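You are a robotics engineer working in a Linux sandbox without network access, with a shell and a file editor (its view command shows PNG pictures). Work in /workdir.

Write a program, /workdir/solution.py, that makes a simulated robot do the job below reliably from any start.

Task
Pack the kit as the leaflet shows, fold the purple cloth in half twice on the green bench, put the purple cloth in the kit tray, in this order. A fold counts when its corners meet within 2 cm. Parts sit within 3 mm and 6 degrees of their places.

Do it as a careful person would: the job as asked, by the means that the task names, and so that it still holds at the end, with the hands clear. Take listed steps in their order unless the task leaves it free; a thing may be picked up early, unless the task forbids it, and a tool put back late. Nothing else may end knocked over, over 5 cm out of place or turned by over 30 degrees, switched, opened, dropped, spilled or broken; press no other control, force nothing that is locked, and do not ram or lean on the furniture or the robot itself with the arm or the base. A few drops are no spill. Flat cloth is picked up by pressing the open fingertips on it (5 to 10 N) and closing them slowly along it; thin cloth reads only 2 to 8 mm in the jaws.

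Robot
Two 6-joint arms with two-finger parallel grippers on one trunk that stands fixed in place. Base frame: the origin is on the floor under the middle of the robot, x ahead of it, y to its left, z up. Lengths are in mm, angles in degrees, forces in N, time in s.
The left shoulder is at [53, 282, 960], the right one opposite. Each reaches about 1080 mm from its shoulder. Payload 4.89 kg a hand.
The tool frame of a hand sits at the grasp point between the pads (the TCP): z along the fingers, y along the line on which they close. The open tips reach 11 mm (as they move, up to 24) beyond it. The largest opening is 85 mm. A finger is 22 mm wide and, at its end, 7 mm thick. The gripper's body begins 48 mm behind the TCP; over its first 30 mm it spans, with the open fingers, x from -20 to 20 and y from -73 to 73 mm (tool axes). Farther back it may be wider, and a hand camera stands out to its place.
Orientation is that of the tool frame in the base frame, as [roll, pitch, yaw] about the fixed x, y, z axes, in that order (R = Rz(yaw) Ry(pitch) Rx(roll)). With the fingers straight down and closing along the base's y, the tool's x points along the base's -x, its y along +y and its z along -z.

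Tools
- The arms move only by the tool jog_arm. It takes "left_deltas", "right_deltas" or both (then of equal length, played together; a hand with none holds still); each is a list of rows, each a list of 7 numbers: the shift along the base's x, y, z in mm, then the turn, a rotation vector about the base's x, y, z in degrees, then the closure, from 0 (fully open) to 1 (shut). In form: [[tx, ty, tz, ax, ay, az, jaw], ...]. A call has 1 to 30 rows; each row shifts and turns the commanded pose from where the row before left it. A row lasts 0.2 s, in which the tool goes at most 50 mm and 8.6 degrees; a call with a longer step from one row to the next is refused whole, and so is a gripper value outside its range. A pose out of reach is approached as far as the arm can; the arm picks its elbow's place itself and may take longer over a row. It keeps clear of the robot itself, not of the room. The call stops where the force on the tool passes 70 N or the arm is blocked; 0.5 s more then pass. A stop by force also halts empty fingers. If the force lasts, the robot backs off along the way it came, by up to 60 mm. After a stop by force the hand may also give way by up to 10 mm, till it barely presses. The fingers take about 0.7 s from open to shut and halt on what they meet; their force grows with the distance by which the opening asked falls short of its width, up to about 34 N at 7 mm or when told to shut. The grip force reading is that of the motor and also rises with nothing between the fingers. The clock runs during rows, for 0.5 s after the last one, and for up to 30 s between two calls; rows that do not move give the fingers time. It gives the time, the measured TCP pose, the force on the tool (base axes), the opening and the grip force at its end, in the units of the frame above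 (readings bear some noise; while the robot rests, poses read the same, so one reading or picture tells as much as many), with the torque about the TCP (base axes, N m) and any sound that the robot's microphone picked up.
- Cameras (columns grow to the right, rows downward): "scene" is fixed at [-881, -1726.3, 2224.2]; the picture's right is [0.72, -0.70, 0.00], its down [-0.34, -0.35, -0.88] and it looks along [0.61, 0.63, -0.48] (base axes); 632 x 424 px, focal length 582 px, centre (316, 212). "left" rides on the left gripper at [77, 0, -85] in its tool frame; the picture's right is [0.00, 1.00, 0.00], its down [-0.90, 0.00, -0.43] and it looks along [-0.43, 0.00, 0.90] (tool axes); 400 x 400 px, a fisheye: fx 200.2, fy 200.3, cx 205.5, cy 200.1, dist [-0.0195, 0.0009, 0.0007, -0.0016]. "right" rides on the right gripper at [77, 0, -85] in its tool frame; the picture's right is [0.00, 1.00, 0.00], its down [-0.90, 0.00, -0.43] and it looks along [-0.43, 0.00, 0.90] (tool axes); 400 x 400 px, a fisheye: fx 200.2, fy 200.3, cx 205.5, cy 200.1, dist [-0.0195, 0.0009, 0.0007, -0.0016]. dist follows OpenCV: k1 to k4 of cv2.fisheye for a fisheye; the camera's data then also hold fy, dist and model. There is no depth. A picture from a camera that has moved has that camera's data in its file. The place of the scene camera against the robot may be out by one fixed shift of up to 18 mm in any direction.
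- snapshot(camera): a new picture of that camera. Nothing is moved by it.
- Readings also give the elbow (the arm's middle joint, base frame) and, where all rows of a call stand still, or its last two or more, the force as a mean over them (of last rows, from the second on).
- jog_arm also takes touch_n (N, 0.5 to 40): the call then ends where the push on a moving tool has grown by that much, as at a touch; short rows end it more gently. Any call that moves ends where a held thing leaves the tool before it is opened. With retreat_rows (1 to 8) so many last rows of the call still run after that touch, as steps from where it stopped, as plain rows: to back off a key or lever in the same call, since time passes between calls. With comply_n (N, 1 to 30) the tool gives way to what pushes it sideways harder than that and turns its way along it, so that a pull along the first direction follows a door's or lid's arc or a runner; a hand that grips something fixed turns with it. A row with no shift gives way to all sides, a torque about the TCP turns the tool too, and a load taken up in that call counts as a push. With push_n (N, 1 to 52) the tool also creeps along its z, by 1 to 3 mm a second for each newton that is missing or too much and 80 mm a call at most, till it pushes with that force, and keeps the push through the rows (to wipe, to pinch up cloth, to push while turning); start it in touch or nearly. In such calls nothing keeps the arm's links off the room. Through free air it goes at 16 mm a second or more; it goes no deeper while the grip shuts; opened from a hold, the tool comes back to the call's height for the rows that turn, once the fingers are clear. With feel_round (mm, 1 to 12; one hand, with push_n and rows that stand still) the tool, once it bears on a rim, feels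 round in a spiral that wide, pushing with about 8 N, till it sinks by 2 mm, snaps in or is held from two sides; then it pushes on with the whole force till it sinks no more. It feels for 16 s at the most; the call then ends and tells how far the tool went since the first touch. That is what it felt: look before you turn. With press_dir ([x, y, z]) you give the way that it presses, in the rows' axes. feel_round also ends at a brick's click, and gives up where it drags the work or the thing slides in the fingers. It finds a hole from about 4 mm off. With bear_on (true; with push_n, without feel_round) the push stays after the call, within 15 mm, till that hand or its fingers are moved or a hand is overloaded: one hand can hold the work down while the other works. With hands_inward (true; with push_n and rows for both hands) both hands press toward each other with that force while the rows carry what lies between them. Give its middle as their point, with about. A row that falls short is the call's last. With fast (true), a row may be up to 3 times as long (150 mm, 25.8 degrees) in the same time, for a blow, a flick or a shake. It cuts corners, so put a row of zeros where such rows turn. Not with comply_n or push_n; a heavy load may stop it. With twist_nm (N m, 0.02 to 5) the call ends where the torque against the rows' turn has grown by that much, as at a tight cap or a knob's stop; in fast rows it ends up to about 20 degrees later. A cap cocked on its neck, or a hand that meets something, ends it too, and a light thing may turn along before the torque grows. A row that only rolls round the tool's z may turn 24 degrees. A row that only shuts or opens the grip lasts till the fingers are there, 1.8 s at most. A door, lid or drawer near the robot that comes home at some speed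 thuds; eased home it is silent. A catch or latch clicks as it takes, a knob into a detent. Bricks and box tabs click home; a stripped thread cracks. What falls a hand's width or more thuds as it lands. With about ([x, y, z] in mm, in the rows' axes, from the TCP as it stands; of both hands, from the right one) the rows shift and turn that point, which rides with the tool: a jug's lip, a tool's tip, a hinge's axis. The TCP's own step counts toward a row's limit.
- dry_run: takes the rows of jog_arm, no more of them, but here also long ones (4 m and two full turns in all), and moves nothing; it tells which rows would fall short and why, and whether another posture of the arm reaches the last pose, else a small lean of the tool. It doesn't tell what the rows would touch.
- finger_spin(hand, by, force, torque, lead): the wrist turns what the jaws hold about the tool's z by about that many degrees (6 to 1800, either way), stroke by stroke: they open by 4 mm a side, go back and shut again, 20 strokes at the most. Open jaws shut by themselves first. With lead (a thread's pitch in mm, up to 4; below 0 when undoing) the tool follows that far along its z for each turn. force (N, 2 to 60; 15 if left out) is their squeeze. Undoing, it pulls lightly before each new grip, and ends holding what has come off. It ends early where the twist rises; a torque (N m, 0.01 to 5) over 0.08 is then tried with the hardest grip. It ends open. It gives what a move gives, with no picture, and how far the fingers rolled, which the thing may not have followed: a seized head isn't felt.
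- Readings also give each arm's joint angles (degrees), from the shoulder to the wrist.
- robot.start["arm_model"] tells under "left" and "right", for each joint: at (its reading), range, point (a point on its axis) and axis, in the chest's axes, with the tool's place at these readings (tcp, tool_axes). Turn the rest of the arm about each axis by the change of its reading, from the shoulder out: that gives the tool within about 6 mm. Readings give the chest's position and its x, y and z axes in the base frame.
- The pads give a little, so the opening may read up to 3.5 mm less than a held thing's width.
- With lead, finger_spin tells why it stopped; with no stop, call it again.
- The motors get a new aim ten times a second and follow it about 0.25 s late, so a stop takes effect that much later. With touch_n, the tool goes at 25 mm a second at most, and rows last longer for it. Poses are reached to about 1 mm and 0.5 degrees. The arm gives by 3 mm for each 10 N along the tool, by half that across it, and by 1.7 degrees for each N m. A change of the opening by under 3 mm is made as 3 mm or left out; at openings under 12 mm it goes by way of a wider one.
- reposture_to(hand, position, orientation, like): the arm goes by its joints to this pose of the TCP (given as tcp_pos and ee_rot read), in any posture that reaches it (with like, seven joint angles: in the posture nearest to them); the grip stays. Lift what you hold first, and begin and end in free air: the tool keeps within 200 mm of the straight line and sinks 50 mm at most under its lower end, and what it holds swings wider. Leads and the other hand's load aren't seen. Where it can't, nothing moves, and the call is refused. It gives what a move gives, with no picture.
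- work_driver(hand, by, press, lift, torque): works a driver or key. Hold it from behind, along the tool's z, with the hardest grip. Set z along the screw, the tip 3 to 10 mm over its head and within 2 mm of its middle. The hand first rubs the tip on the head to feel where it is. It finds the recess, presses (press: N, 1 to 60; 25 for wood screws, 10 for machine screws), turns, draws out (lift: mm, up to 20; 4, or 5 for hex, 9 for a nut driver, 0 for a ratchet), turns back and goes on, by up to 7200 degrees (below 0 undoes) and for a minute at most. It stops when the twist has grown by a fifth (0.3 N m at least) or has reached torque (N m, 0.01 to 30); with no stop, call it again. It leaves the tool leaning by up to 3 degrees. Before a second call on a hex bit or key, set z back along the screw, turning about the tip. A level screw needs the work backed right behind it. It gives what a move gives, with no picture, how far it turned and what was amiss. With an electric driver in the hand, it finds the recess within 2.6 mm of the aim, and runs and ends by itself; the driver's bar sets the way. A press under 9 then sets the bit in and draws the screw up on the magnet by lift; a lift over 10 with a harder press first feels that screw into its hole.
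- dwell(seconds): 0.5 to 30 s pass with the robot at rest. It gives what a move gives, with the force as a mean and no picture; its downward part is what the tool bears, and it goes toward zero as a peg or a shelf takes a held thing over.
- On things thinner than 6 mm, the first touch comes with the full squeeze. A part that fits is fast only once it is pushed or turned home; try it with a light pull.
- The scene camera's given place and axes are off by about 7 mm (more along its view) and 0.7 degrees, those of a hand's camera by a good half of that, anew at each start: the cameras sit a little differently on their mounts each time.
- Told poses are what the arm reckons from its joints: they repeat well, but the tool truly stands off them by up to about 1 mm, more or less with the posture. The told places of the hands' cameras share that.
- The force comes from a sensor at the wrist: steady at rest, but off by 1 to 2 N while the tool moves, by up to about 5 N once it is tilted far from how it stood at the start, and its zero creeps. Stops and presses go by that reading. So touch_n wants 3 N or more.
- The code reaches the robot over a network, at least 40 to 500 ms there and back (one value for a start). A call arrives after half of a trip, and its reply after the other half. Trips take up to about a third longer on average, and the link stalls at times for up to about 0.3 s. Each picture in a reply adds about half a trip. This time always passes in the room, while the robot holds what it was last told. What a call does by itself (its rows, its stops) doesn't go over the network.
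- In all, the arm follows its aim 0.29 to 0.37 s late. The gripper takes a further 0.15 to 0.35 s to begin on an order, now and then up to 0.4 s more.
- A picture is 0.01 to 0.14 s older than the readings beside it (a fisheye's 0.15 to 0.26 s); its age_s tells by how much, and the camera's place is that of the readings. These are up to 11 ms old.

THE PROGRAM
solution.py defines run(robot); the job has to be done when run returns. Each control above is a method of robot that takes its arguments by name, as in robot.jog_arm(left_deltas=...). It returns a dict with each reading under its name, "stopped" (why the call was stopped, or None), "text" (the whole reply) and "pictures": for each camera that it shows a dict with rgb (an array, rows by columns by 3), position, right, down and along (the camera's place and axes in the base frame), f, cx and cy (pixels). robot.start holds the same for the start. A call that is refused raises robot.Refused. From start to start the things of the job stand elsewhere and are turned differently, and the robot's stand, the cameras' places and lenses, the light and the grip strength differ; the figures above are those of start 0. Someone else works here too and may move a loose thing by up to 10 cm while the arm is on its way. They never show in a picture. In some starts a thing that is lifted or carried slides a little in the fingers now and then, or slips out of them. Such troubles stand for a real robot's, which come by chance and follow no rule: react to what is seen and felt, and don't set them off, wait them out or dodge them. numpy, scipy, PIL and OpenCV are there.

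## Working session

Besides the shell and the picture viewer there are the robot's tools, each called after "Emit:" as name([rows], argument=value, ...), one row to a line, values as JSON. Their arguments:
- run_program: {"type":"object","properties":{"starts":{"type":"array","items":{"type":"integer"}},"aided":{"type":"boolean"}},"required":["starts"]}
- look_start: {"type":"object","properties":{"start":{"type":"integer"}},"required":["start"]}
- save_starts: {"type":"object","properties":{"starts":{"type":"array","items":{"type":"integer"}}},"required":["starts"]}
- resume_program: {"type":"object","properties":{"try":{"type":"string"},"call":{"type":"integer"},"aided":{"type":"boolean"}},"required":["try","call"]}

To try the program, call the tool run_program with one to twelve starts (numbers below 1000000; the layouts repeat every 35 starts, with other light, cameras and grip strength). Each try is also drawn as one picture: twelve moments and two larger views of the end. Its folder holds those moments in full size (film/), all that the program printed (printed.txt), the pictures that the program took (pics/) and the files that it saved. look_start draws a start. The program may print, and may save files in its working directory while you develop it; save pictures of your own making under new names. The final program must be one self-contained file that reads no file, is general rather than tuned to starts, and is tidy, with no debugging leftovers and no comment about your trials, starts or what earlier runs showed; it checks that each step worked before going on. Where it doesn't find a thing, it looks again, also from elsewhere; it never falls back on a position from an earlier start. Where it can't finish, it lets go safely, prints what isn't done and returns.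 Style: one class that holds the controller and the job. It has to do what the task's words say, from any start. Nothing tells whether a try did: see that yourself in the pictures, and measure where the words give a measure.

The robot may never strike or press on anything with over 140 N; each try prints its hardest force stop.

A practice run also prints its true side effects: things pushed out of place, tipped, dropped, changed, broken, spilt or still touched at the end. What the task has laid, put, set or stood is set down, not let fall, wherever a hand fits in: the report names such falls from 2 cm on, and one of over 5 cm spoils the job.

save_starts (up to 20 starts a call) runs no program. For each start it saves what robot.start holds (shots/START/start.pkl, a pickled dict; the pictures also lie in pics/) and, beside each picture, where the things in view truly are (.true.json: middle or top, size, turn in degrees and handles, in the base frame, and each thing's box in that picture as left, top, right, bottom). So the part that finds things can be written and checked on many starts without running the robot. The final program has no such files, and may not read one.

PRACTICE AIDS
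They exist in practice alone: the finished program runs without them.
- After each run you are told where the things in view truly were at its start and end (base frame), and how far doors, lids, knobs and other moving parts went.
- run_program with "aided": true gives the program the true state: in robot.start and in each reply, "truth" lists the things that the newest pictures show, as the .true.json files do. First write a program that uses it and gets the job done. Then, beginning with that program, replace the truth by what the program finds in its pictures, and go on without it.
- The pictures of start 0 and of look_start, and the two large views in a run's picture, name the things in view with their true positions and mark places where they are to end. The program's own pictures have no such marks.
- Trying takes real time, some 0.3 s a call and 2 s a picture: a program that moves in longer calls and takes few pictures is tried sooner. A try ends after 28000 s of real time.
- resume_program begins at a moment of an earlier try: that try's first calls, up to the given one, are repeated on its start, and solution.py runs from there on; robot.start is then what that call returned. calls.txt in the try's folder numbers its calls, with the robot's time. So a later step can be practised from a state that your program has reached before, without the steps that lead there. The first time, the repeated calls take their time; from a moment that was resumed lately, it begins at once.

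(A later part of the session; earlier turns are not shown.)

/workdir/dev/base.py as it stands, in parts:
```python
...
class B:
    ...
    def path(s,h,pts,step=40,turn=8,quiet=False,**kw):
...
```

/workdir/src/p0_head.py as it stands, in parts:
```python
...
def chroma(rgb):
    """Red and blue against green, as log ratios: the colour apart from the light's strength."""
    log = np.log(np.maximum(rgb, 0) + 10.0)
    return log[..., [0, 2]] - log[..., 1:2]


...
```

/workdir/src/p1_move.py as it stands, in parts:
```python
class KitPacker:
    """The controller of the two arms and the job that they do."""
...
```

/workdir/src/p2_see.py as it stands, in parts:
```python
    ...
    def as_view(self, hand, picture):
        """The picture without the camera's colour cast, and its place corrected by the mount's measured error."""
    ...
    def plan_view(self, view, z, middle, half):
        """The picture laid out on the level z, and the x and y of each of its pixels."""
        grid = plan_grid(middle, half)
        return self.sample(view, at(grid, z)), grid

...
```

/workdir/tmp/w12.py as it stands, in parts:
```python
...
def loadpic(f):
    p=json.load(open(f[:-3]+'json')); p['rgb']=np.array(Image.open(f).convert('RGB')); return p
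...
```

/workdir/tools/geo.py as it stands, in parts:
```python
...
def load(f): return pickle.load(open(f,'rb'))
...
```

```bash
cd /workdir; sed -n 560,1020p solution.py
```

```text
        """The side of the row on which the tray goes on for the longer way: 1 left, -1 right, 0 unclear."""
        along = unit(row[-1] - row[0])
        if self.tray_axes is not None:      # once seen, it may be pushed, but it is not turned round
            return -np.sign(along @ self.tray_axes[0])
        across = np.array([-along[1], along[0]])
        wood = np.median(warmth(self.sample(view, at((row[1:] + row[:-1])[None] / 2, RACK_TOP))))

        def wooden(us, side):
            spots = row[2] + np.array(us)[:, None, None] * along + side * np.arange(115, 180, 8)[:, None] * across
            return np.mean(warmth(self.sample(view, at(spots, TRAY_RIM))) > wood - 0.35)

        left, right = (wooden((-90, -45, 0, 45, 90), side) - wooden((-130, 130), side) for side in (1, -1))
        return np.sign(left - right) if max(left, right) > 0.7 and abs(left - right) > 0.25 else 0

    def set_tray(self, middle, yaw):
        self.tray_middle, self.tray_axes = np.asarray(middle), heading(np.array([yaw, yaw + 90]))

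    def find_tray(self, hand):
        """Looks over the bench till the rack shows; gives the view and the row of holes in it."""
        axes = attitude(50, 25, 180) if hand == "right" else attitude(-10, 10)
        places = [(790, 40, 1040), (700, 120, 1040), (830, 150, 1040), (720, -80, 1040), (850, -40, 1000)]
        if self.tray_middle is not None:
            places.insert(0, (*self.tray_middle - [10, 30 if hand == "right" else -30], 1020))
        for place in places:
            view = self.look_from(hand, place, axes)
            row = self.find_row(view)
            side = 0 if row is None else self.compartment_side(view, row)
            if side:
                row = row[::-1] if side > 0 else row
                yaw = bearing(row[-1] - row[0])
                self.set_tray(row.mean(0) - KINDS["tube"]["row_v"] * heading(yaw + 90), yaw)
                return view, row
        raise Failure("the kit tray is not to be seen")

    def calibrate(self, hand):
        """Finds how the hand's camera sits on its mount, from views of the rack from several sides."""
        if hand == "right":
            sides = [((-10, -40, 950), attitude(100, 30, 180)), ((-20, -30, 950), attitude(45, 42, 180)),
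                     ((-60, 30, 990), attitude(60, 10, 180))]
        else:
            sides = [((-10, 110, 970), attitude(-90, 10)), ((-110, 40, 960), attitude(-10, 10)),
                     ((-70, -40, 1000), attitude(35, 0))]
        sights = [self.find_tray(hand)]
        for offset, axes in sides * 2:
            view = self.look_from(hand, at(self.slot_place("tube", 2), 0) + offset, axes)
            row = self.find_row(view)
            if row is not None and (row[-1] - row[0]) @ self.tray_axes[0] < 0:
                row = row[::-1]
            if row is not None and np.linalg.norm(row[2] - sights[0][1][2]) < 14:
                sights.append((view, row))
            else:
                again = self.find_tray(hand)
                if np.linalg.norm(again[1][2] - sights[0][1][2]) > 4:       # the tray has been moved
                    sights = [again]
            if len(sights) == 4:
                break
        rays = [(at(row, self.row_levels()) - view.origin) @ view.axes.T for view, row in sights]

        def misfit(x):
            self.set_tray(x[6:8], x[8])
            misses = [x[:6] / [4, 4, 7, 0.4, 0.4, 0.4]]
            for (view, _), ray in zip(sights, rays):
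                origin, axes = self.remount(view.origin, view.axes, x[:6])
                ray = ray @ axes
                seen = origin[:2] + ray[:, :2] * ((self.row_levels() - origin[2]) / ray[:, 2])[:, None]
                off = seen - self.slot_place("tube", np.arange(5))
                misses += [off.mean(0) / 0.4, (off - off.mean(0)).ravel() / 0.25]
            return np.concatenate(misses)

        start = np.r_[np.zeros(6), self.tray_middle, bearing(self.tray_axes[0])]
        found = least_squares(misfit, start, loss="soft_l1").x
        self.set_tray(found[6:8], found[8])
        self.mount[hand] = self.mount[hand] + found[:6]

    def row_levels(self):
        """The level of what shows in each slot of the tubes' row: the hole's rim or a tube's top."""
        levels = np.full(5, RACK_TOP)
        for part in self.parts:
            if part.seated and part.kind == "tube":
                levels[part.slot] = part.top
        return levels

    def track_tray(self, view, near):
        """Corrects the tray's place from the holes and parts that show around a point of it."""
        marks = [("hole", self.slot_place("tube", slot), RACK_TOP, 1.0)
                 for slot in np.flatnonzero(self.row_levels() == RACK_TOP)]
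        marks += [(part.kind, self.slot_place(part.kind, part.slot), part.top, 0.1)
                  for part in self.parts if part.seated]
        pairs = [(xy, self.fit_circle(view, kind, xy, z), trust / (1 + (np.linalg.norm(xy - near) / 80) ** 2))
                 for kind, xy, z, trust in marks]
        pairs = [pair for pair in pairs if pair[1] is not None]
        beyond_ends = self.on_tray(1.5 * SLOTS_U[[0, -1]], KINDS["tube"]["row_v"])
        off_by_a_slot = any(self.fit_circle(view, "hole", xy, RACK_TOP) is not None for xy in beyond_ends)
        if len(pairs) < 2 or off_by_a_slot:
            return False
        expected, seen, weight = (np.array(column) for column in zip(*pairs))
        was, now = np.average(expected, 0, weight), np.average(seen, 0, weight)
        a, b = expected - was, seen - now
        angle = np.arctan2(weight @ (a[:, 0] * b[:, 1] - a[:, 1] * b[:, 0]), weight @ (a * b).sum(1) + 600)
        spin = turn(UP, np.degrees(angle))[:2, :2]
        if np.average(np.linalg.norm(a @ spin.T - b, axis=1), weights=weight) > 1.5:
            return False
        self.set_tray(now + spin @ (self.tray_middle - was), bearing(self.tray_axes[0]) + np.degrees(angle))
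        for part in self.parts:
            if part.seated:
                part.xy = self.slot_place(part.kind, part.slot)
        return True

    def standing_parts(self, view, foot):
        """The parts that stand upright on a level, well inside the view."""
        middle = view.origin[:2] + view.axes[2, :2] * 60
        found = [Part(kind, colour, xy, foot) for kind in KINDS
                 for xy, colour in self.find_tops(view, kind, foot, middle, 1.15 * (view.origin[2] - foot))]

        def is_side_of(part, other):
            body = (view.origin[:2] - other.xy) * other.height / (view.origin[2] - foot)
            share = np.clip((part.xy - other.xy) @ body / (body @ body + 1e-6), 0, 1)
            return (part.kind == "tube" and (share > 0 or other.kind == "spool")
                    and np.linalg.norm(other.xy + share * body - part.xy) < other.radius + 3)

        return [part for part in found if self.level_at(part.xy) == foot
                and np.linalg.norm(part.xy - view.origin[:2]) < 1.1 * (view.origin[2] - part.top)
                and not any(other is not part and is_side_of(part, other) for other in found)]

    def survey(self, *levels):
        """Looks over the bench's right end and the tray from one place after another.

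        After each look it yields the view and the standing parts that two views so far agree on.
        """
        def viewpoints():
            yield from SURVEY
            yield at(self.tray_middle - [40, 0], 1010), 50
            yield at(self.tray_middle + [20, -60], 1010), 40
            for glimpse in once[:]:     # what has shown only once is looked at from close above
                if not any(self.alike(glimpse, other) or np.linalg.norm(glimpse.xy - other.xy) < 20 for other in twice):
                    yield at(np.minimum(glimpse.xy, [self.leaflet_foot - 90, 150]), 975), 50

        once, twice = [], []
        for place, toward in viewpoints():
            view = self.look_from("right", place, attitude(toward, 25, 180))
            seen = [part for foot in levels for part in self.standing_parts(view, foot)]
            for part in seen:
                if any(self.alike(part, other) and np.linalg.norm(part.xy - other.xy) < 6 for other in once):
                    twice = [other for other in twice if not self.alike(part, other)
                             and np.linalg.norm(part.xy - other.xy) > 20] + [part]
            once += seen
            yield view, twice

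    def find_parts(self):
        """Finds the five spools and the five tubes; gives the views that it took."""
        views = []
        for view, parts in self.survey(BENCH):
            views.append(view)
            if all(sum(part.kind == kind for part in parts) == 5 for kind in KINDS):
                self.parts, self.bench_spots = parts, [part.xy for part in parts]
                return views
        raise Failure("five spools and five tubes are not to be seen")

    def look_down_at(self, xy):
        place = min(xy[0], self.leaflet_foot - 50), xy[1], BENCH + 220
        return self.look_from("right", place, attitude(50, 25, 180))

    def find_again(self, part):
        """Looks for a part that is not where it was, and notes where the other loose ones are now.

        A part that has fallen over is stood up again.
        """
        views, found = [], False
        for view, parts in self.survey(BENCH, TRAY_FLOOR, RACK_TOP):
            views.append(view)
            for seen in parts:
                known = min((other for other in self.parts if other.kind == seen.kind),
                            key=lambda other: self.colour_gap(seen, other))
                if not known.seated:
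                    known.xy, known.foot = seen.xy, seen.foot
                    found |= known is part
            if found:       # seen at a slant, a lying tube's cap can pass for a standing one's
                views.append(self.look_down_at(part.xy))
                if self.spot_part(self.view, part, 6) is not None:
                    return
                break
        matches = sorted((self.find_lying(view, part, TRAY_FLOOR, 170) for view in views), key=lambda m: -m[0])
        if not (any(match > LYING_MATCH and self.stand_up(part, xy) for match, xy, _ in matches[:5]) or found):
            raise Failure(f"a {part.kind} is lost")

    @staticmethod
    def colour_gap(part, other):
        return np.linalg.norm((part.colour - other.colour) * [1, 0.6, 0.8])

    def alike(self, part, other):
        return part.kind == other.kind and self.colour_gap(part, other) < 0.33

    def find_drawing(self, view):
        """The leaflet's drawing of the kit from above: its place, and its colours by kind and slot."""
        lean = np.radians(LEAFLET_LEAN)
        right, up = np.array([0.0, -1.0, 0.0]), np.array([np.sin(lean), 0.0, np.cos(lean)])
        corner = np.array([self.leaflet_foot - 40 * np.tan(lean), view.origin[1] + 330, BENCH - 40])

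        def in_room(pixels):
            return corner + pixels[..., :1] * right + pixels[..., 1:] * up

        page = self.sample(view, in_room(np.stack(np.meshgrid(np.arange(660.0), np.arange(380.0)), -1)))
        warm = cv2.GaussianBlur(warmth(page), (0, 0), 1)
        light = page.min(-1)
        brown = (warm - np.median(warm[light >= np.percentile(light, 85)]) > 0.24) & (page.max(-1) > 35)
        brown = cv2.morphologyEx(brown.astype(np.uint8), cv2.MORPH_OPEN, np.ones((3, 3)))
        for outline in cv2.findContours(brown, cv2.RETR_EXTERNAL, cv2.CHAIN_APPROX_SIMPLE)[0]:
            hull = cv2.convexHull(outline)
            middle, size, angle = cv2.minAreaRect(hull)
            if not (50 < min(size) < 130 and abs(max(size) / min(size) - 1.3) < 0.2
                    and cv2.contourArea(hull) > 0.88 * size[0] * size[1]):
                continue
            box = cv2.boxPoints((middle, size, angle))
            box = hull[np.linalg.norm(hull[:, 0] - box[:, None], axis=-1).argmin(1), 0].astype(np.float32)
            for start in range(4):
                corners = np.roll(box, start, 0)
                if np.linalg.norm(corners[1] - corners[0]) > np.linalg.norm(corners[2] - corners[1]):
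                    continue
                to_page = cv2.getPerspectiveTransform(
                    np.float32(TRAY_HALF * [[-1, -1], [1, -1], [1, 1], [-1, 1]]), corners)

                def dots(v, radius, warp=to_page):
                    spots = np.c_[SLOTS_U, np.full(5, v)][:, None] + radius * heading(np.arange(0, 360, 20))
                    return np.median(self.sample(view, in_room(cv2.perspectiveTransform(spots, warp))), 1)

                rack, tubes = dots(79, 4), dots(KINDS["tube"]["row_v"], 3)
                spools = dots(KINDS["spool"]["row_v"], 10)
                if (np.ptp(chroma(rack), axis=0).max() < 0.2
                        and np.linalg.norm(chroma(tubes) - chroma(rack), axis=1).min() > 0.2):
                    ray = in_room(np.array(middle)) - view.origin
                    place = view.origin + ray * (DRAWING_LEVEL - view.origin[2]) / ray[2]
                    return place, {"tube": np.c_[chroma(tubes), np.zeros(5)],
                                   "spool": np.c_[chroma(spools), np.log(spools.mean(1) / rack.mean(1))]}
        return None

    def read_leaflet(self, views):
        """Gives each part its slot, by the colours in the leaflet's drawing of the kit from above."""
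        sights = [sight for sight in map(self.find_drawing, views) if sight]
        behind_parts = np.array([self.leaflet_foot + 20, np.mean([part.xy[1] for part in self.parts]), DRAWING_LEVEL])
        place = sights[0][0] if sights else behind_parts
        for offset in ((-125, -20, 170), (-130, -70, 170), (-130, 40, 180), (-190, -130, 230), (-190, 110, 230)):
            sight = self.find_drawing(self.look_from("right", place + offset, attitude(25, 55, 180)))
            if sight is None:
                continue
            self.leaflet_foot = sight[0][0] - (DRAWING_LEVEL - BENCH) * np.tan(np.radians(LEAFLET_LEAN))
            agreement = []
            for kind, drawn in sight[1].items():
                parts = [part for part in self.parts if part.kind == kind]
                drawn, real = (c - c.mean(0) for c in (drawn, np.array([part.colour for part in parts])))
                likeness = real @ drawn.T / np.linalg.norm(real) / np.linalg.norm(drawn)
                rows, slots = linear_sum_assignment(likeness, maximize=True)
                agreement.append(likeness[rows, slots].sum())
                for part, slot in zip(parts, slots):
                    part.slot = int(slot)
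            if min(agreement) > 0.85:
                return
        raise Failure("the leaflet cannot be read")

    # ------------------------------------------------------------------ packing the kit

    def park(self, hand):
        self.rise(hand, CARRY + 30)
        self.go(hand, *PARKED[hand], 85)

    def rise(self, hand, level):
        here = self.pose(hand)[0]
        return here[2] >= level or self.go(hand, at(here, level), step=30)

    def spot_part(self, view, part, radius):
        """The middle of a part's top if it shows within some distance of where it should be."""
        for xy, colour in self.find_tops(view, part.kind, part.foot, part.xy, radius + 20):
            seen = Part(part.kind, colour, xy)
            known = min((other for other in self.parts if other.kind == part.kind),
                        key=lambda other: self.colour_gap(seen, other))
            if known is part and np.linalg.norm(xy - part.xy) < radius:
                return xy
        return None

    def take(self, hand, part, axes, grip):
        """Closes the fingers on a standing part and lifts it; False if it is not there."""
        def tcp(above=0.0):
            return at(part.xy, part.top + above) - axes @ grip

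        self.rise(hand, CARRY + 30)
        self.go(hand, at(tcp(), CARRY + 35), axes, part.opening + 20)
        xy = self.spot_part(self.look(hand), part, 12)
        if xy is None:
            return False
        part.xy = xy
        self.go(hand, tcp(28), axes, part.opening, rows=3)
        xy = self.spot_part(self.look(hand), part, 5)
        if xy is None:
            return False
        part.xy = xy
        self.go(hand, tcp(28), axes)
        if not self.go(hand, tcp(), axes, step=5, touch_n=6):
            self.rise(hand, CARRY + 30)
            return False
        self.settle(hand, tcp(), axes)
        self.go(hand, gap=0)
        if abs(self.reading[hand + "_finger_gap"] - 2 * part.radius) > 4:
            self.release(hand, part.opening)
            return False
        return self.go(hand, tcp(CARRY - part.foot), step=25)

    def holds(self, hand, part):
        return self.reading[hand + "_finger_gap"] > 2 * part.radius - 6

    def insert(self, hand, part, axes, grip):
        """Stands the held part on its peg or in its hole and lets go; False if it is lost on the way."""
        seat = KINDS[part.kind]["seat"]
        behind = heading(bearing(axes[:, 0]))       # stop short of the rack, so that the part does not hide it
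        for distance in (85, 120, 60):
            self.go(hand, at(self.slot_place("tube", part.slot) - distance * behind, CARRY + part.height)
                    - axes @ grip, axes, step=35)
            view = self.look(hand)
            if not self.holds(hand, part):
                return False
            if self.track_tray(view, self.slot_place(part.kind, part.slot)):
                break
            self.find_tray(hand)
        else:
            raise Failure("the rack is not to be made out")
        here, turned = self.pose(hand)
        top = here + turned @ grip
        xy = self.fit_circle(view, part.kind, top, top[2])
        if xy is not None:
            grip = turned.T @ (at(xy, top[2]) - here)

        def tcp(foot):
            return at(self.slot_place(part.kind, part.slot), foot + part.height) - axes @ grip

        entry = (PEG_TOP if part.kind == "spool" else RACK_TOP) + 5
        self.play({hand: (tcp(CARRY), axes, None)}, {hand: (tcp(entry), axes, None)}, step=20)
        self.settle(hand, tcp(entry), axes)
        self.go(hand, tcp(seat - 3), axes, step=3, touch_n=5)
        if self.pose(hand)[0][2] > tcp(seat + 4)[2] and self.holds(hand, part):
            self.go(hand, rows=10, push_n=8, press_dir=[0, 0, -1], feel_round=4)
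        self.release(hand, part.opening)
        return True

    def release(self, hand, opening):
        self.go(hand, gap=opening)
        self.go(hand, self.pose(hand)[0] + 55 * UP, step=20)

    def is_seated(self, hand, part):
        """Checks by sight that the part stands in its slot, and notes that."""
        self.track_tray(self.look(hand), self.slot_place(part.kind, part.slot))
        placed = Part(part.kind, part.colour, self.slot_place(part.kind, part.slot), KINDS[part.kind]["seat"])
        xy = self.fit_circle(self.view, part.kind, placed.xy, placed.top)
        if xy is not None and np.linalg.norm(xy - placed.xy) < 3.5:
            part.xy, part.foot, part.seated = placed.xy, placed.foot, True
        return part.seated

    def use(self, hand):
        """Gets the other hand out of the way."""
        if hand != self.busy:
            self.park(self.busy)
            self.busy = hand

    def set_down(self, hand, tcp, axes, opening):
        """Brings the held part over a pose, lowers it till it touches and lets go."""
        self.go(hand, tcp + 90 * UP, axes, step=35)
        self.go(hand, tcp - 4 * UP, axes, step=4, touch_n=5)
        self.release(hand, opening)

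    def stand_up(self, part, xy):
        """Stands up a part that lies near xy; False if it is not there or cannot be got at."""
        def unwind(gap=None):       # by way of the middle of the wrist's range
            self.rise("right", CARRY + 45)
            self.go("right", (self.pose("right")[0] + [760, -180, 900]) / 2, attitude(-15, 0), gap)

        for _ in range(4):
            foot = float(self.level_at(xy))
            match, xy, way = self.find_lying(self.look_down_at(xy), part, foot, 65)
            if match < LYING_MATCH or any(other is not part and np.linalg.norm(other.xy - xy) < other.radius + 6
                                          for other in self.parts):
                return False
            part.xy, part.foot = xy, foot
            plan = self.plan_righting(part, way)
            if plan is None:
                return False
            (tcp, axes), put, opening, spot, upright = plan
            unwind(opening)
            self.play(*({"right": (tcp + up * UP, axes, None)} for up in (110, 62)))
            self.go("right", tcp - 2 * UP, axes, step=4, touch_n=6)
            self.go("right", gap=0)
            held = self.holds("right", part)
            if held:
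                unwind()
                self.set_down("right", *put, opening)
                xy = spot
            else:
                self.release("right", opening)
            unwind(85)
            if held and upright:
                part.xy, part.foot = spot, float(self.level_at(spot))
                return True
        return False

    def hand_over(self, part):
        """Stands a part in the tray's empty compartment, where the other hand can take it over."""
        for u, v in ((-40, -40), (0, -50), (-40, -70), (30, -60), (-70, -60)):
            there = Part(part.kind, part.colour, self.on_tray(u, v), TRAY_FLOOR, part.slot)
            plan = self.plan_transfer("right", part, there.xy, there.foot)
            if plan and self.plan_packing("left", there):
                take, put, grip = plan
                self.use("right")
                if not self.take("right", part, take, grip):
                    return False
                self.set_down("right", at(there.xy, there.top) - put @ grip, put, part.opening)
                part.xy, part.foot = there.xy, there.foot
                return True
        raise Failure(f"no hand can bring a {part.kind} to its place")

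    def plan_packing(self, hand, part):
        return self.plan_transfer(hand, part, self.slot_place(part.kind, part.slot), KINDS[part.kind]["seat"])

    def pack_part(self, part):
        for _ in range(8):
            hand, plan = next(((hand, plan) for hand in ("right", "left") if (plan := self.plan_packing(hand, part))),
                              (None, None))
            if plan is None:
                if self.hand_over(part):
                    continue
            else:
                take, put, grip = plan
                self.use(hand)
                try:
                    if (self.take(hand, part, take, grip) and self.insert(hand, part, put, grip)
                            and self.is_seated(hand, part)):
                        return
                except Failure:
                    self.set_down(hand, at(part.xy, part.top) - take @ grip, take, part.opening)
                    raise
            self.use("right")
            self.go("right", gap=85)
            self.find_again(part)
        raise Failure(f"a {part.kind} does not go into its place")

    def pack_kit(self):
        self.calibrate("left")
        self.play({"left": (*PARKED["left"], None), "right": ([700, -220, 1000], attitude(-70, 0), None)},
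                  {"right": ([720, -100, 980], attitude(50, 25, 180), None)})
        self.calibrate("right")
        self.read_leaflet(self.find_parts())
        for kind in KINDS:
            for part in sorted((part for part in self.parts if part.kind == kind),
                               key=lambda part: -self.slot_place(kind, part.slot)[1]):
                self.pack_part(part)
        self.use("left")

    # ------------------------------------------------------------------ seeing the cloth

    @staticmethod
    def purple(image):
        tint = chroma(image)
        return (tint[..., 1] > np.maximum(tint[..., 0], 0.26)) & (tint[..., 0] > 0)

    def cloth_outline(self, view, points, least=4000):
        """Those of a plane's grid of points that lie on the cloth's outline; None if no cloth shows."""
```

```bash
cd /workdir; sed -n 1020,1540p solution.py; cat tmp/w12.py
```

```text
        """Those of a plane's grid of points that lie on the cloth's outline; None if no cloth shows."""
        image = self.sample(view, points)
        tint, purple = chroma(image), self.purple(image)
        labels = ndimage.label(cv2.morphologyEx(purple.astype(np.uint8), cv2.MORPH_CLOSE, disc(6)))[0]
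        body = labels == np.bincount(labels[purple], minlength=2)[1:].argmax() + 1
        if body.sum() < least:
            return None
        bench = (tint[..., 0] < -0.15) & (tint[..., 1] > -0.45)
        blue = image[..., 2] - image[..., 1] * (np.exp(np.median(tint[bench, 1])) if bench.sum() > 200 else 0.85)
        hem = (cv2.dilate(body.astype(np.uint8), disc(9)) > 0) & (blue > 0.45 * np.median(blue[body & purple]))
        whole = cv2.morphologyEx((body | hem).astype(np.uint8), cv2.MORPH_CLOSE, disc(3))
        outline = max(cv2.findContours(whole, cv2.RETR_EXTERNAL, cv2.CHAIN_APPROX_NONE)[0], key=cv2.contourArea)
        return points[outline[:, 0, 1], outline[:, 0, 0]]

    @staticmethod
    def corner(outline, direction):
        """The corner of an outline that points in a direction."""
        reach = outline @ direction
        return np.average(outline, 0, np.exp(reach - reach.max())) + 4.0 * direction

    def cloth_corners(self, view, middle, half, z=CLOTH_TOP):
        """The corners of the lying cloth: near left, near right, far right, far left; or None."""
        outline = self.cloth_outline(view, at(plan_grid(middle, half), z))
        if outline is None or np.abs(outline[:, :2] - middle[:2]).max() > half - 2:
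            return None
        yaw = (cv2.minAreaRect(outline[:, :2].astype(np.float32))[2] + 45) % 90 - 45
        return np.array([self.corner(outline[:, :2], way) for way in heading(yaw + np.array([135, 225, 315, 45]))])

    def see_cloth(self, near=None, height=240):
        """The corners of the cloth on the bench, from a view that is right above it and shows all of it."""
        places = [] if near is None else [at(near, BENCH + height) - [15, 0, 0]]
        places += [(800, 400, 1060), (720, 300, 1080), (760, 540, 1080), (880, 330, 1040)]
        self.go("left", gap=85)
        for place in places:
            for _ in range(3):
                view = self.look_from("left", place, attitude(0, 0))
                corners = self.cloth_corners(view, view.origin, 330)
                if corners is None:
                    break
                middle, nearest = corners.mean(0), corners[:, 0].min()
                if (np.linalg.norm(middle - view.origin[:2]) < 70
                        and view.origin[0] - nearest < 0.61 * (view.origin[2] - BENCH)):
                    return corners
                place = (min(middle[0], nearest + 0.5 * height), middle[1], BENCH + height)
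        raise Failure("the cloth is not to be seen")

    def stripes_lie_across(self, corners):
        """Whether the newest view shows the open cloth's stripes running from left to right."""
        share = np.linspace(0.1, 0.9, 160)[:, None]
        left, right = (corners[near] + share * (corners[far] - corners[near]) for near, far in ((0, 3), (1, 2)))
        light = self.sample(self.view, at(left[:, None] + share * (right - left)[:, None], CLOTH_TOP))[..., 1]
        return np.abs(np.diff(light, axis=0)).mean() > np.abs(np.diff(light, axis=1)).mean()

    def middle_line(self, corners):
        """Where the line across the open cloth's middle meets its wavy left and right side, in the newest view."""
        middle, yaw = corners.mean(0), self.yaw_of(corners)
        outline = self.cloth_outline(self.view, at(plan_grid(middle, 200), CLOTH_TOP))[:, :2]
        along, across = heading(np.array([yaw, yaw + 90])) @ (outline - middle).T
        return [middle + np.median(across[(np.abs(along) < 16) & (side * across > 0)]) * heading(yaw + 90)
                for side in (1, -1)]

    def find_edge(self, y):
        """Finds how far ahead the bench's near edge is, from right above it."""
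        x = 615.0
        for shift in (0, 60, -60, 120):
            view = self.look_from("left", (x, y + shift, 960), attitude(0, 0))
            image, grid = self.plan_view(view, BENCH, view.origin, 130)
            green = np.linalg.norm(chroma(image) - BENCH_TINT, axis=-1) < 0.13
            if green.mean() < 0.05:
                x += 60
                continue
            level = image[..., 1] - image[..., 0]
            top = ndimage.binary_opening(level > 0.4 * np.median(level[green]), np.ones((7, 1)))
            starts = grid[top.argmax(0), 0, 0][top.any(0)]
            x = float(np.percentile(starts, 30))
            if abs(x - view.origin[0]) < 40 and np.mean(np.abs(starts - x) < 4) > 0.35:
                self.edge = x - EDGE_BAND
                return
        raise Failure("the bench's edge is not to be seen")

    def see_flap(self, y):
        """How far left the outermost stripe is, of the cloth's end that hangs over the bench's edge near y."""
        for back, aside in ((120, 0), (130, 25), (110, -20)):
            view = self.look_from("left", (self.edge - back, y + aside, 875), attitude(0, 0))
            ys = y + np.arange(-60, 61.0)
            points = np.stack(np.broadcast_arrays(self.edge - 3, ys[:, None], BENCH - np.arange(16, 32.0)), -1)
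            band = self.sample(view, points).mean(1)
            cloth = ndimage.binary_opening(chroma(band)[:, 1] > 0.2, np.ones(15))
            light = ndimage.white_tophat(band[:, 1] + band[:, 2], 11) * ndimage.binary_dilation(cloth, iterations=9)
            stripes, count = ndimage.label(light > 0.4 * light.max())
            if count and not cloth[-10]:
                return float(np.average(ys, weights=light * (stripes == count)))
        raise Failure("the hanging end of the cloth is not to be seen")

    def see_corner(self, view, near, way):
        """The corner of the lying cloth that should be near a point and point along a bearing, or None."""
        outline = self.cloth_outline(view, at(plan_grid(near, 40), CLOTH_TOP), 300)
        corner = None if outline is None else self.corner(outline[:, :2], heading(way))
        return corner if corner is not None and np.abs(corner - near).max() < 30 else None

    # ------------------------------------------------------------------ handling the cloth

    @staticmethod
    def tips_at(point, axes, gap=None):
        """A hand's part of a leg that puts the middle of its shut fingertips at a point."""
        return np.asarray(point, float) - FINGER_TIP * axes[:, 2], axes, gap

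    def lowest_tip_at(self, point, axes, gap=None):
        """As tips_at, but for the lower edge of the fingertips of a leaning hand."""
        return self.tips_at(point + 11 * np.clip(axes[2, 0] / 0.2, -1, 1) * axes[:, 0], axes, gap)

    def steepest(self, hand, point, toward, lean, roll):
        """Tool axes that lean by so much, or by as much more as the fingertips need to get to a point."""
        while lean < 48 and not self.in_reach(hand, *self.tips_at(point, attitude(toward, lean, roll))[:2]):
            lean += 3
        return attitude(toward, lean, roll)

    def press(self, spots, gap, force, level):
        """Sets open fingertips down on the cloth; spots maps hands to (xy, axes)."""
        self.play(*({hand: self.lowest_tip_at(at(xy, z), axes, gap) for hand, (xy, axes) in spots.items()}
                    for z in (level + 45, level)), step=40)
        for _ in range(3):
            self.play({**dict.fromkeys(spots, (None, None, None)), "rows": 10}, push_n=force, press_dir=DOWNWARD)
            if all(self.reading[hand + "_contact_force"][2] > force - 4 for hand in spots):
                break

    def pinch(self, spots, gap, level, rows):
        """Pinches the cloth up off the bench, and tells whether each hand has some of it."""
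        self.press(spots, gap, 8, level)
        self.play({**dict.fromkeys(spots, (None, None, 0)), "rows": rows}, push_n=8, press_dir=DOWNWARD)
        self.play({**{hand: (self.pose(hand)[0] + 4 * UP, None, None) for hand in spots}, "rows": 3}, {"rows": 2})
        return self.has_cloth(*spots)

    def has_cloth(self, *hands):
        return all(0.7 < self.reading[hand + "_finger_gap"] < 15 for hand in hands)

    def expect_cloth(self, *hands):
        if not self.has_cloth(*hands):
            raise Failure("the cloth has slipped from the fingers")

    def unpinch(self, hands, gap):
        """Lets a pinched fold go and smooths it out."""
        self.play({**dict.fromkeys(hands, (None, None, None)), "rows": 6}, push_n=6, press_dir=DOWNWARD)
        self.play({**dict.fromkeys(hands, (None, None, gap)), "rows": 8}, push_n=6, press_dir=DOWNWARD)
        self.play({hand: (self.pose(hand)[0] + 70 * UP, None, None) for hand in hands}, step=20)

    def slide(self, start, yaw, path, end_yaw, level=CLOTH_TOP, gap=80):
        """Presses the left fingertips on the cloth and slides it along a path, turning it on the way."""
        self.go("left", at(start, 850), attitude(yaw, 0), gap)
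        self.press({"left": (start, attitude(yaw, 0))}, gap, 7, level)
        z = self.pose("left")[0][2]
        yaws = np.linspace(yaw, end_yaw, len(path) + 1)[1:]
        self.play(*({"left": (at(xy, z), attitude(way, 0), None)} for xy, way in zip(path, yaws)),
                  step=12, twist=3.5, push_n=7, press_dir=DOWNWARD)
        self.go("left", at(self.pose("left")[0], 800), step=40)

    def tray_wall(self):
        """How far to the left the tray reaches."""
        return self.on_tray(*(TRAY_HALF * [[1, 1], [1, -1], [-1, 1], [-1, -1]]).T)[:, 1].max()

    def first_fold_legs(self, spots, ahead):
        """The way of the pinched middle of the cloth: up till both halves hang, then down toward the robot."""
        across = np.cross(UP, at(ahead, 0))
        return [{hand: self.lowest_tip_at(at(xy + forward * ahead, BENCH + up), turn(across, -pitch) @ axes)
                 for hand, (xy, axes) in spots.items()}
                for forward, up, pitch in ((0, 20, 0), (10, 60, 8), (40, 145, 20), (40, 118, 20), (-20, 96, 30),
                                           (-85, 32, 45), (-105, 10, 45))]

    def plan_first_fold(self):
        """Where the cloth's middle is to lie, how it is to be turned, and how the right hand leans
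        to get to it over the packed tray."""
        best = (-np.inf, None)
        for yaw, nearer, aside, lean in product((0, -10, -20), (0, 22), range(0, 72, 8), range(22, 50, 2)):
            ahead, left = heading(yaw), heading(yaw + 90)
            xy = np.array([self.edge + CLOTH / 2 + 5 - nearer, self.tray_wall() + 28 - CLOTH / 2 * ahead[1] + aside])
            axes = attitude(yaw + 90, lean, 180)
            cost = 0.02 * aside + 0.05 * lean + 0.25 * nearer - 0.3 * yaw
            if 10 - cost <= best[0]:
                continue
            poses = [self.lowest_tip_at(at(xy + forward * ahead, BENCH), axes) for forward in (0, 20)]
            poses += [leg["right"] for leg in self.first_fold_legs({"right": (xy, axes)}, ahead)]
            if all(self.in_reach("right", *pose[:2]) for pose in poses):
                worth = min(10, *(self.clearance(self.arm_shape("right", *pose[:2], 32)) for pose in poses)) - cost
                if worth > best[0]:
                    best = (worth, (xy + (CLOTH / 2 - 14) * left, yaw, lean))
        if best[1] is None:
            raise Failure("the tray leaves no room to fold the cloth within reach")
        return best[1]

    @staticmethod
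    def yaw_of(corners):
        return bearing(corners[0] + corners[3] - corners[1] - corners[2]) - 90

    @staticmethod
    def sides_of(corners):
        """The lengths of the left, near, right and far side."""
        return np.linalg.norm(corners - np.roll(corners, 1, 0), axis=1)

    def pull_out(self, corners):
        """Draws a ridge out of the open cloth, by the far or left end of the side that it has shortened."""
        sides = self.sides_of(corners)
        other, end = sorted(corners[[sides.argmin() - 1, sides.argmin()]], key=sum)
        start, yaw = end + 55 * unit(corners.mean(0) - end), self.yaw_of(corners)
        self.slide(start, yaw, [start + (CLOTH - sides.min() + 12) * unit(end - other)], yaw, gap=30)

    def lay_out(self, middle, yaw, near):
        """Slides the open cloth till it lies flat around a point, with its stripes along the first fold
        and turned as asked; gives its corners."""
        for _ in range(9):
            corners = self.see_cloth(near)
            near, now, sides = corners.mean(0), self.yaw_of(corners), self.sides_of(corners)
            if np.abs(sides - CLOTH).max() > 100:
                raise Failure("the cloth does not lie open")
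            if sides.min() < CLOTH - 14 - 0.3 * max(0, self.edge - corners[:, 0].min()):       # overhang droops
                self.pull_out(corners)
            elif not self.stripes_lie_across(corners):
                free = np.array([self.edge + 185, max(near[1], self.tray_wall() + 195)])
                self.slide(near, now - 45, [0.3 * near + 0.7 * free] + [free] * 4, 45, BENCH - 3)
                near = free
            elif np.linalg.norm(near - middle) > 9 or abs(now - yaw) > 4:
                way = bearing(middle - near)        # draw it by its leading part, since pushing raises ridges
                self.slide(near + 55 * heading(way), now, [middle + 55 * heading(way + yaw - now)], yaw, BENCH - 3)
                near = middle
            else:
                return corners
        raise Failure("the cloth cannot be laid out for folding")

    def fold_once(self, near):
        """Pinches the cloth at both ends of its middle line, lifts it and lays it down doubled."""
        middle, turned, lean = self.plan_first_fold()
        for inset in (4.5, 7.5, 3.0, 6.0):
            corners = self.lay_out(middle, turned, near)
            yaw = self.yaw_of(corners)
            ahead, left = heading(yaw), heading(yaw + 90)
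            left_end, right_end = self.middle_line(corners)
            spots = {"left": (left_end - 19.5 * left, attitude(yaw - 90, 8)),
                     "right": (right_end + inset * left + 1.5 * ahead, attitude(yaw + 90, lean, 180))}
            over = {hand: self.lowest_tip_at(at(xy, BENCH + 130), axes, 32) for hand, (xy, axes) in spots.items()}
            self.play({"left": (at(middle + [-20, 150], 920), attitude(-45, 0), None),
                       "right": ([640, 0, 970], attitude(60, lean, 180), None)}, over)
            if self.pinch(spots, 32, BENCH + 5, 6):
                legs = self.first_fold_legs(spots, ahead)
                self.play(legs[0], step=15)
                if self.halves_match(corners) and self.has_cloth(*HANDS):
                    break
            self.unpinch(HANDS, 32)
            self.park("right")
            near = middle
        else:
            raise Failure("the cloth cannot be pinched up")
        self.play(*legs[1:3], step=15)
        self.expect_cloth(*HANDS)
        self.play(*legs[3:], step=12)
        self.play({**dict.fromkeys(HANDS, (None, None, 16)), "rows": 2})
< truncated lines 255-256 >
...or back, up in ((25, 6), (40, 60), (40, 130))), step=15)
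        self.park("right")
        strip = self.see_cloth(middle - 40 * ahead)
        if np.abs(self.sides_of(strip) - CLOTH * np.array([0.5, 1, 0.5, 1])).max() > 25:
            raise Failure("the first fold has not come out right")
        return strip

    def halves_match(self, corners):
        """Whether each hand has drawn in the corners on both sides of its pinch by about as much."""
        yaw = self.yaw_of(corners)
        ahead = heading(yaw)
        for hand, pair in (("left", (0, 3)), ("right", (1, 2))):
            view = self.look(hand)
            ends = [self.see_corner(view, corners[k] + drawn * ahead, yaw + 135 + 90 * k)
                    for k, drawn in zip(pair, (15, -15))]
            uneven = 0 if any(end is None for end in ends) else (np.mean(ends, 0) - corners[[*pair]].mean(0)) @ ahead
            if abs(uneven) > 6.5:
                return False
        return True

    def hang_over_edge(self, strip):
        """Turns the doubled cloth end on to the robot and slides that end over the bench's edge.

        Gives how far left the outermost stripe of the hanging end is, and the far left corner on the bench.
        """
        x, wall = self.edge + CLOTH / 2 + 4, self.tray_wall()
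        y = min(wall + 150, np.sqrt(1040 ** 2 - (self.edge + 120) ** 2) - 372)
        yaw = bearing(strip[3] - strip[2]) - 90
        self.slide(strip[2:].mean(0) - 64 * heading(yaw), yaw - 90, [(x, wall + 160), (x, wall + 150), (x, y)], 0)
        strip = self.see_cloth((x, y))
        yaw = bearing(strip[3] - strip[0])
        start = strip[0] + (OVERHANG + 28) * heading(yaw) - 68 * heading(yaw + 90)
        self.slide(start, yaw, [(self.edge + 25, y)], 0)
        wanted = np.array([self.edge + CLOTH - OVERHANG, y + CLOTH / 4])
        for aside in (30, 60, 0):
            view = self.look_from("left", (self.edge + 130, y + aside, 955), attitude(0, 0))
            far = self.see_corner(view, wanted, 45)
            if far is not None and abs(far[0] - wanted[0]) < 12:
                return self.see_flap(wanted[1]), far
            if far is not None:
                self.slide(far - [120, CLOTH / 4], 0, [wanted - [120, CLOTH / 4]], 0)
        raise Failure("the cloth does not hang over the bench's edge as it should")

    @staticmethod
    def sideways(hand, inward, lean, roll):
        """Tool axes for a hand that points at the cloth from its own side, mirrored for the other hand."""
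        return attitude(-SIDE[hand] * inward, lean, ROLL[hand] + SIDE[hand] * roll)

    def take_flap(self, ys, z):
        """Closes both hands on the hanging flap by its faces, each from its own side."""
        gaps = {"left": 48, "right": 66}

        def leg(back, out, shut=False):
            poses = {}
            for hand in HANDS:
                axes = self.sideways(hand, 52, 80, 14)
                point = np.array([self.edge + 36.4 - 0.633 * gaps[hand], ys[hand] + SIDE[hand] * out, z])
                poses[hand] = self.tips_at(point - back * axes[:, 2], axes, 0 if shut else gaps[hand])
            return poses

        beside = {
            "left": ([self.edge - 40, ys["left"] + 120, 850], self.sideways("left", 52, 35, 0), gaps["left"]),
            "right": ([self.edge - 60, ys["right"] - 160, 860], self.sideways("right", 52, 40, 45), gaps["right"])}
        self.play(*({"right": ([560, -50, 950], attitude(60, 20, roll), None)} for roll in (-60, 60)),
                  beside, leg(70, 14), step=30)
        for _ in range(3):
            self.play(leg(25, 12), step=30)
            self.play(leg(-3, 0), step=10, touch_n=8)
            self.reading = self.robot.dwell(seconds=0.5)
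            self.play({**leg(0, 0, shut=True), "rows": 6}, {"rows": 3})
            if self.has_cloth(*HANDS):
                return
            self.play({**leg(0, 0), "rows": 5})
            z += 5
        raise Failure("the hanging end of the cloth cannot be taken")

    def draw_out(self, hand):
        """Opens the fingers a little and draws them out sideways from between the cloth's layers."""
        self.go(hand, gap=14, rows=3)
        self.play(*({hand: (self.pose(hand)[0] + [10, SIDE[hand] * out, up], None, None)}
                    for out, up in ((24, 6), (44, 60))), step=8)

    def fold_twice(self, strip):
        """Takes the doubled cloth by its near end and turns that over onto the far end."""
        stripe, far = self.hang_over_edge(strip)
        ys = {"left": stripe - 22.5, "right": stripe - 102.5}
        z = BENCH - max(52, CLOTH - 12 - (far[0] - self.edge))
        self.take_flap(ys, z)
        lowest = {"left": 0, "right": BENCH + (46 if ys["right"] - self.tray_wall() < 90 else 21)}
        ends = {"left": (75, 48, 255), "right": (58, 48, 260)}      # each hand's bearing, lean and roll at the end
        last = self.tips_at([far[0] - 18, ys["right"], lowest["right"]], self.sideways("right", *ends["right"]))
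        if self.clearance(self.wrist_shape("right", *last[:2])) < 20:
            ends["right"] = (58, 40, 260)       # a steeper hand lifts its wrist over the packed parts

        def leg(x, level, roll, share, slack):
            poses = {}
            for hand, (inward, lean, most_roll) in ends.items():
                axes = self.sideways(hand, np.interp(share, [0, 1], [52, inward]),
                                     np.interp(share, [0, 0.77], [80, lean]), min(roll, most_roll))
                point = [x, ys[hand] - SIDE[hand] * slack, max(level, lowest[hand] * (share > 0.5))]
                poses[hand] = self.tips_at(point, axes)
            return poses

        crease = far[0] - CLOTH / 2 - 2
        self.play(leg(self.edge - 22, z + 6, 34, 0, 3.6), leg(self.edge - 30, BENCH - 5, 90, 0.1, 12),
                  leg(self.edge - 22, BENCH + 35, 135, 0.2, 12), leg(self.edge + 15, BENCH + 75, 165, 0.35, 12),
                  leg(crease, BENCH + 98, 185, 0.5, 12), step=12)
        seen = self.see_corner(self.look("left"), far - [8, 0], 45)       # the far end gives a little
        far = far - [8, 0] if seen is None else seen
        shift = far[1] - 33.5 - ys["left"]
        ys = {hand: y + shift for hand, y in ys.items()}
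        self.play(leg(crease + 65, BENCH + 65, 215, 0.8, 9.6), leg(far[0] - 26, BENCH + 32, 270, 1, 4.8),
                  leg(far[0] - 18, BENCH + 14, 270, 1, 2), step=10)
        self.draw_out("right")
        pin = np.array([far[0] - 45, ys["left"] - 48])      # hold the layers down while the other hand leaves
        self.press({"right": (pin, self.steepest("right", at(pin, BENCH + 50), 58, 25, -80))}, 14, 5, BENCH + 12)
        self.draw_out("left")
        self.rise("right", BENCH + 90)
        self.play({"left": ([self.edge + 100, ys["left"] + 20, 880], self.sideways("left", 30, 20, 100), None),
                   "right": ([600, -50, 950], attitude(60, 20, -90), None)})
        square = self.see_cloth(far - CLOTH / 4, 190)
        if np.abs(self.sides_of(square) - CLOTH / 2).max() > 34:
            raise Failure("the second fold has not come out right")
        return square

    def fold_cloth(self):
        near = self.see_cloth().mean(0)
        self.find_edge(near[1])
        self.square = self.fold_twice(self.fold_once(near))

    def offer_corner(self, square, way):
        """Turns the folded cloth and slides it till its loose corners stick out over the bench's edge.

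        They now point along the bearing way; it gives their place at the end.
        """
        def turn_left(middle, corner):
            return (CORNER_WAY - bearing(corner - middle) + 180) % 360 - 180

        outward = heading(CORNER_WAY)
        wanted = np.array([self.edge - CORNER_OUT, max(square[:, 1].mean(), self.tray_wall() + 150) + 60])
        middle, corner = square.mean(0), square[np.argmax(square @ heading(way))]
        for _ in range(3):      # turn it first, while the bench bears all of it
            end, spin = np.array([self.edge + 130, wanted[1] - 46]), turn_left(middle, corner)
            self.slide(middle, -spin / 2, [end] * 3, spin / 2)
            square = self.see_cloth(end, 190)
            middle, corner = square.mean(0), square[np.argmax(square @ outward)]
            if abs(turn_left(middle, corner)) < 25:
                break
        diagonal = np.linalg.norm(corner - square[np.argmin(square @ outward)])
        spin, end = turn_left(middle, corner), wanted - np.linalg.norm(corner - middle) * outward
        for _ in range(3):      # the loose corners droop now, so go by the one opposite them
            self.slide(middle, -spin / 2, [end], spin / 2)
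            square = self.see_cloth(end, 190)
            corner = square[np.argmin(square @ outward)] + diagonal * outward
            if abs(corner[0] - wanted[0]) < 6:
                return corner
            middle, spin, end = end, 0, end + wanted - corner
        raise Failure("the folded cloth does not slide to the bench's edge")

    def take_corner(self, corner):
        """Closes the level left hand on the corners that stick out, one finger below and one above."""
        axes, ahead = attitude(CORNER_GRASP, 78, 90), heading(CORNER_GRASP)
        tip = corner + (self.edge - 10.5 - corner[0]) / ahead[0] * ahead

        def leg(back, up, gap=None):
            return {"left": self.tips_at(at(tip - back * ahead, BENCH + up), axes, gap)}

        self.play({"left": (at(tip - 90 * ahead, 860), attitude(CORNER_GRASP, 30, 45), 44)},
                  leg(70, 40), leg(55, -6), step=30)
        self.play(leg(0, -6), step=10)
        self.play({**leg(0, 4, 0), "rows": 8}, {"rows": 3})
        if not self.has_cloth("left"):
            self.play({**leg(0, -6, 44), "rows": 5}, leg(55, -6), leg(70, 40), step=15)
            self.go("left", at(tip, 900), attitude(-30, 10, 20))
            return False
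        self.play(*({"left": self.tips_at(at(tip + forward * heading(CORNER_WAY - 180), BENCH + up),
                                          attitude(CORNER_GRASP, lean, 90))}
                    for forward, up, lean in ((5, 35, 60), (50, 110, 25), (85, 175, 10), (85, 240, 10))), step=14)
        return True

    def lay_in_tray(self):
        """Lets the hanging cloth down into the compartment, far corner first, and draws it out flat."""
        yaw = bearing(self.tray_axes[0]) % 180 - 90
        diagonal, toward = heading(yaw - 45), yaw - 45 + CORNER_GRASP - (CORNER_WAY - 180)
        end = self.on_tray(0, COMPARTMENT_V) + 4 * heading(yaw) - 18 * heading(yaw + 90) - 70 * diagonal

        def leg(xy, up):
            point = at(xy, TRAY_FLOOR + up)
            return {"left": self.tips_at(point, self.steepest("left", point, toward, 15, 90))}

        self.play({**leg(end + 70 * diagonal, 235), "right": ([600, -250, 950], None, None)}, step=25)
        self.expect_cloth("left")
        self.play(leg(end + 145 * diagonal, 170), step=14)
        self.play(*(leg(end + forward * diagonal, up)
                    for forward, up in ((112, 148), (62, 113), (26, 74), (2, 35), (0, 10))), step=10)
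        self.go("left", gap=16, rows=5)
        self.play(*(leg(end - back * heading(toward), up) for back, up in ((24, 22), (30, 70))), step=6)

    def stow_cloth(self):
        """Takes the folded cloth by its four loose corners, so that they stay together,
        and lays it into the tray's compartment."""
        view = self.look_from("left", at(self.tray_middle + [-10, 30], 1000), attitude(-10, 10))
        if not self.track_tray(view, self.tray_middle):
            self.find_tray("left")
        square, way = self.square, 45
        for _ in range(3):
            if self.take_corner(self.offer_corner(square, way)):
                break
            square, way = self.see_cloth(square.mean(0), 190), CORNER_WAY
        else:
            raise Failure("the folded cloth cannot be taken")
        self.lay_in_tray()
        middle = self.on_tray(0, COMPARTMENT_V)
        view = self.look_from("left", at(middle, 950), attitude(-20, 12))
        lying = self.cloth_corners(view, middle, 170, TRAY_FLOOR + 5)
        if lying is None or (np.abs((lying - middle) @ self.tray_axes.T) > COMPARTMENT_HALF + 10).any():
            raise Failure("the cloth does not lie in the compartment")

    # ------------------------------------------------------------------ the job

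    def let_go(self):
        """Sets down what a hand may hold, opens the hands and lifts them clear."""
        for hand in HANDS:
            here = self.pose(hand)[0]
            if self.gap[hand] < 1 and self.reading[hand + "_finger_gap"] > 0.7 and here[2] > BENCH + 30:
                self.go(hand, at(here, BENCH + 30), step=5, touch_n=5)
            self.go(hand, gap=max(self.gap[hand], 45))
            if self.edge is not None and here[2] < BENCH:
                self.go(hand, self.pose(hand)[0] - 90 * self.pose(hand)[1][:, 2], step=20)
            self.rise(hand, CARRY + 80)

    def work(self):
        steps = {"packing the kit": self.pack_kit, "folding the cloth": self.fold_cloth,
                 "putting the cloth in the tray": self.stow_cloth}
        for number, step in enumerate(steps.values()):
            try:
                step()
            except Exception as trouble:        # whatever has gone wrong, the hands are to end safe
                print(f"Not done: {', '.join(list(steps)[number:])} ({trouble}).")
                self.let_go()
                return
        print("The kit is packed, and the folded cloth lies in the tray.")


def run(robot):
    KitPacker(robot).work()
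import sys,glob,json,pickle; sys.path[:0]=['/workdir','/workdir/tools']
import numpy as np, solution as S
from PIL import Image
np.set_printoptions(precision=2,suppress=True,linewidth=200)
def loadpic(f):
    p=json.load(open(f[:-3]+'json')); p['rgb']=np.array(Image.open(f).convert('RGB')); return p
def view(p,cam):
    k=S.KitPacker.__new__(S.KitPacker); k.mount={cam:np.zeros(6)}; return k,k.as_view(cam,p)
if __name__=='__main__':
  seen={}
  for d in sorted(glob.glob('/workdir/runs/0[2-7]*')):
    n=d.split('start')[-1]
    for f in sorted(glob.glob(d+'/pics/*left.png')):
        p=json.load(open(f[:-3]+'json'))
        if np.linalg.norm(np.array(p['position'])-[800,400,1060])<5: seen[n]=f; break
  R=[]
  for n,f in seen.items():
    k,v=view(loadpic(f),'left'); img,g=k.plan_view(v,740,np.array([800,430.]),230); t=S.chroma(img).reshape(-1,2); px=img.reshape(-1,3)
    ok=px.max(1)>30; s=t.sum(1)
    bench=ok&(s<np.percentile(s[ok],30))&(t[:,0]<0); cl=ok&(t[:,1]>np.percentile(t[ok,1],85))
    R.append([int(n),*np.median(t[bench],0),np.median(px[bench,1]),*np.median(t[cl],0),np.median(px[cl,2])])
  R=np.array(R); print(len(R)); print(R[:,1:].mean(0),R[:,1:].std(0),R[:,1:].min(0),R[:,1:].max(0),sep='\n')
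  print(R[np.argsort(-R[:,1])[:6]]); print(R[np.argsort(R[:,5])[:4]]); print(R[np.argsort(R[:,4])[:4]]);  print(R[np.argsort(R[:,5]-R[:,4])[:4]]); print(np.corrcoef(R[:,1:].T))
```

```bash
cd /workdir; cat > tmp/w20.py <<'E'
import sys,glob,json; sys.path[:0]=['/workdir','/workdir/tools','/workdir/tmp']
import numpy as np, solution as S
from scipy import ndimage
from w12 import loadpic
for d in sorted(glob.glob('/workdir/runs/07[34]_*')):
    fs=sorted(glob.glob(d+'/pics/*left.png'))
    fs=[f for f in fs if not f.split('/')[-1].startswith('000')]
    if not fs: continue
    k=S.KitPacker.__new__(S.KitPacker); k.mount={'left':np.zeros(6)}; k.gains={}
    k.as_view('left',loadpic(fs[0]))
    out=[]
    for f in fs:
        p=json.load(open(f[:-3]+'json'))
        if abs(p['position'][2]-960)<1.5 and p['position'][0]<700 and abs(p['along'][1])<0.02:
            view=k.as_view('left',loadpic(f))
            image, grid = k.plan_view(view, S.BENCH, view.origin, 130)
            green = np.linalg.norm(S.chroma(image) - S.BENCH_TINT, axis=-1) < 0.13
            if green.mean()<0.05: out.append(('few',green.mean())); continue
            level = image[..., 1] - image[..., 0]
            top = ndimage.binary_opening(level > 0.4 * np.median(level[green]), np.ones((7, 1)))
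            starts = grid[top.argmax(0), 0, 0][top.any(0)]
            x = float(np.percentile(starts, 30))
            out.append((round(green.mean(),2),round(x-10.5,1),round(np.mean(np.abs(starts-x)<4),2)))
    print(d.split('/')[-1],np.round(k.gains['left'],2),[tuple(float(a) if not isinstance(a,str) else a for a in o) for o in out])
E
python tmp/w20.py
```

```text
073_start106 [0.95 1.   1.06] [(0.3, 644.5, 1.0)]
073_start117 [1.   1.   0.98] [(0.25, 644.4, 0.97)]
073_start12 [1.01 1.   1.03] [(0.26, 639.7, 1.0)]
073_start31 [0.99 1.   1.03] []
073_start36 [1.08 1.   0.95] [(0.24, 639.6, 1.0)]
073_start82 [0.98 1.   0.99] [(0.26, 642.1, 1.0)]
073_start86 [1.03 1.   1.  ] []
073_start87 [1.   1.   0.98] [(0.34, 588.9, 1.0)]
074_start200 [1.   1.   0.97] [(0.1, 640.7, 1.0)]
074_start201 [0.88 1.   1.04] [(0.48, 591.6, 1.0), (0.55, 592.1, 1.0)]
074_start202 [1.03 1.   0.98] [(0.22, 585.0, 1.0)]
074_start203 [0.98 1.   1.07] []
074_start204 [0.99 1.   1.01] [(0.26, 589.8, 1.0)]
074_start205 [1.   1.   0.99] [(0.25, 589.1, 1.0)]
074_start206 [0.99 1.   0.97] [(0.13, 637.5, 1.0)]
074_start207 [0.97 1.   1.  ] [(0.43, 590.2, 1.0)]
074_start208 [1.03 1.   0.99] [(0.23, 641.5, 1.0)]
074_start209 [0.97 1.   1.02] []
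074_start210 [1.03 1.   1.01] [(0.2, 593.6, 1.0)]
074_start211 [1.05 1.   0.96] [(0.24, 640.7, 0.96)]
```

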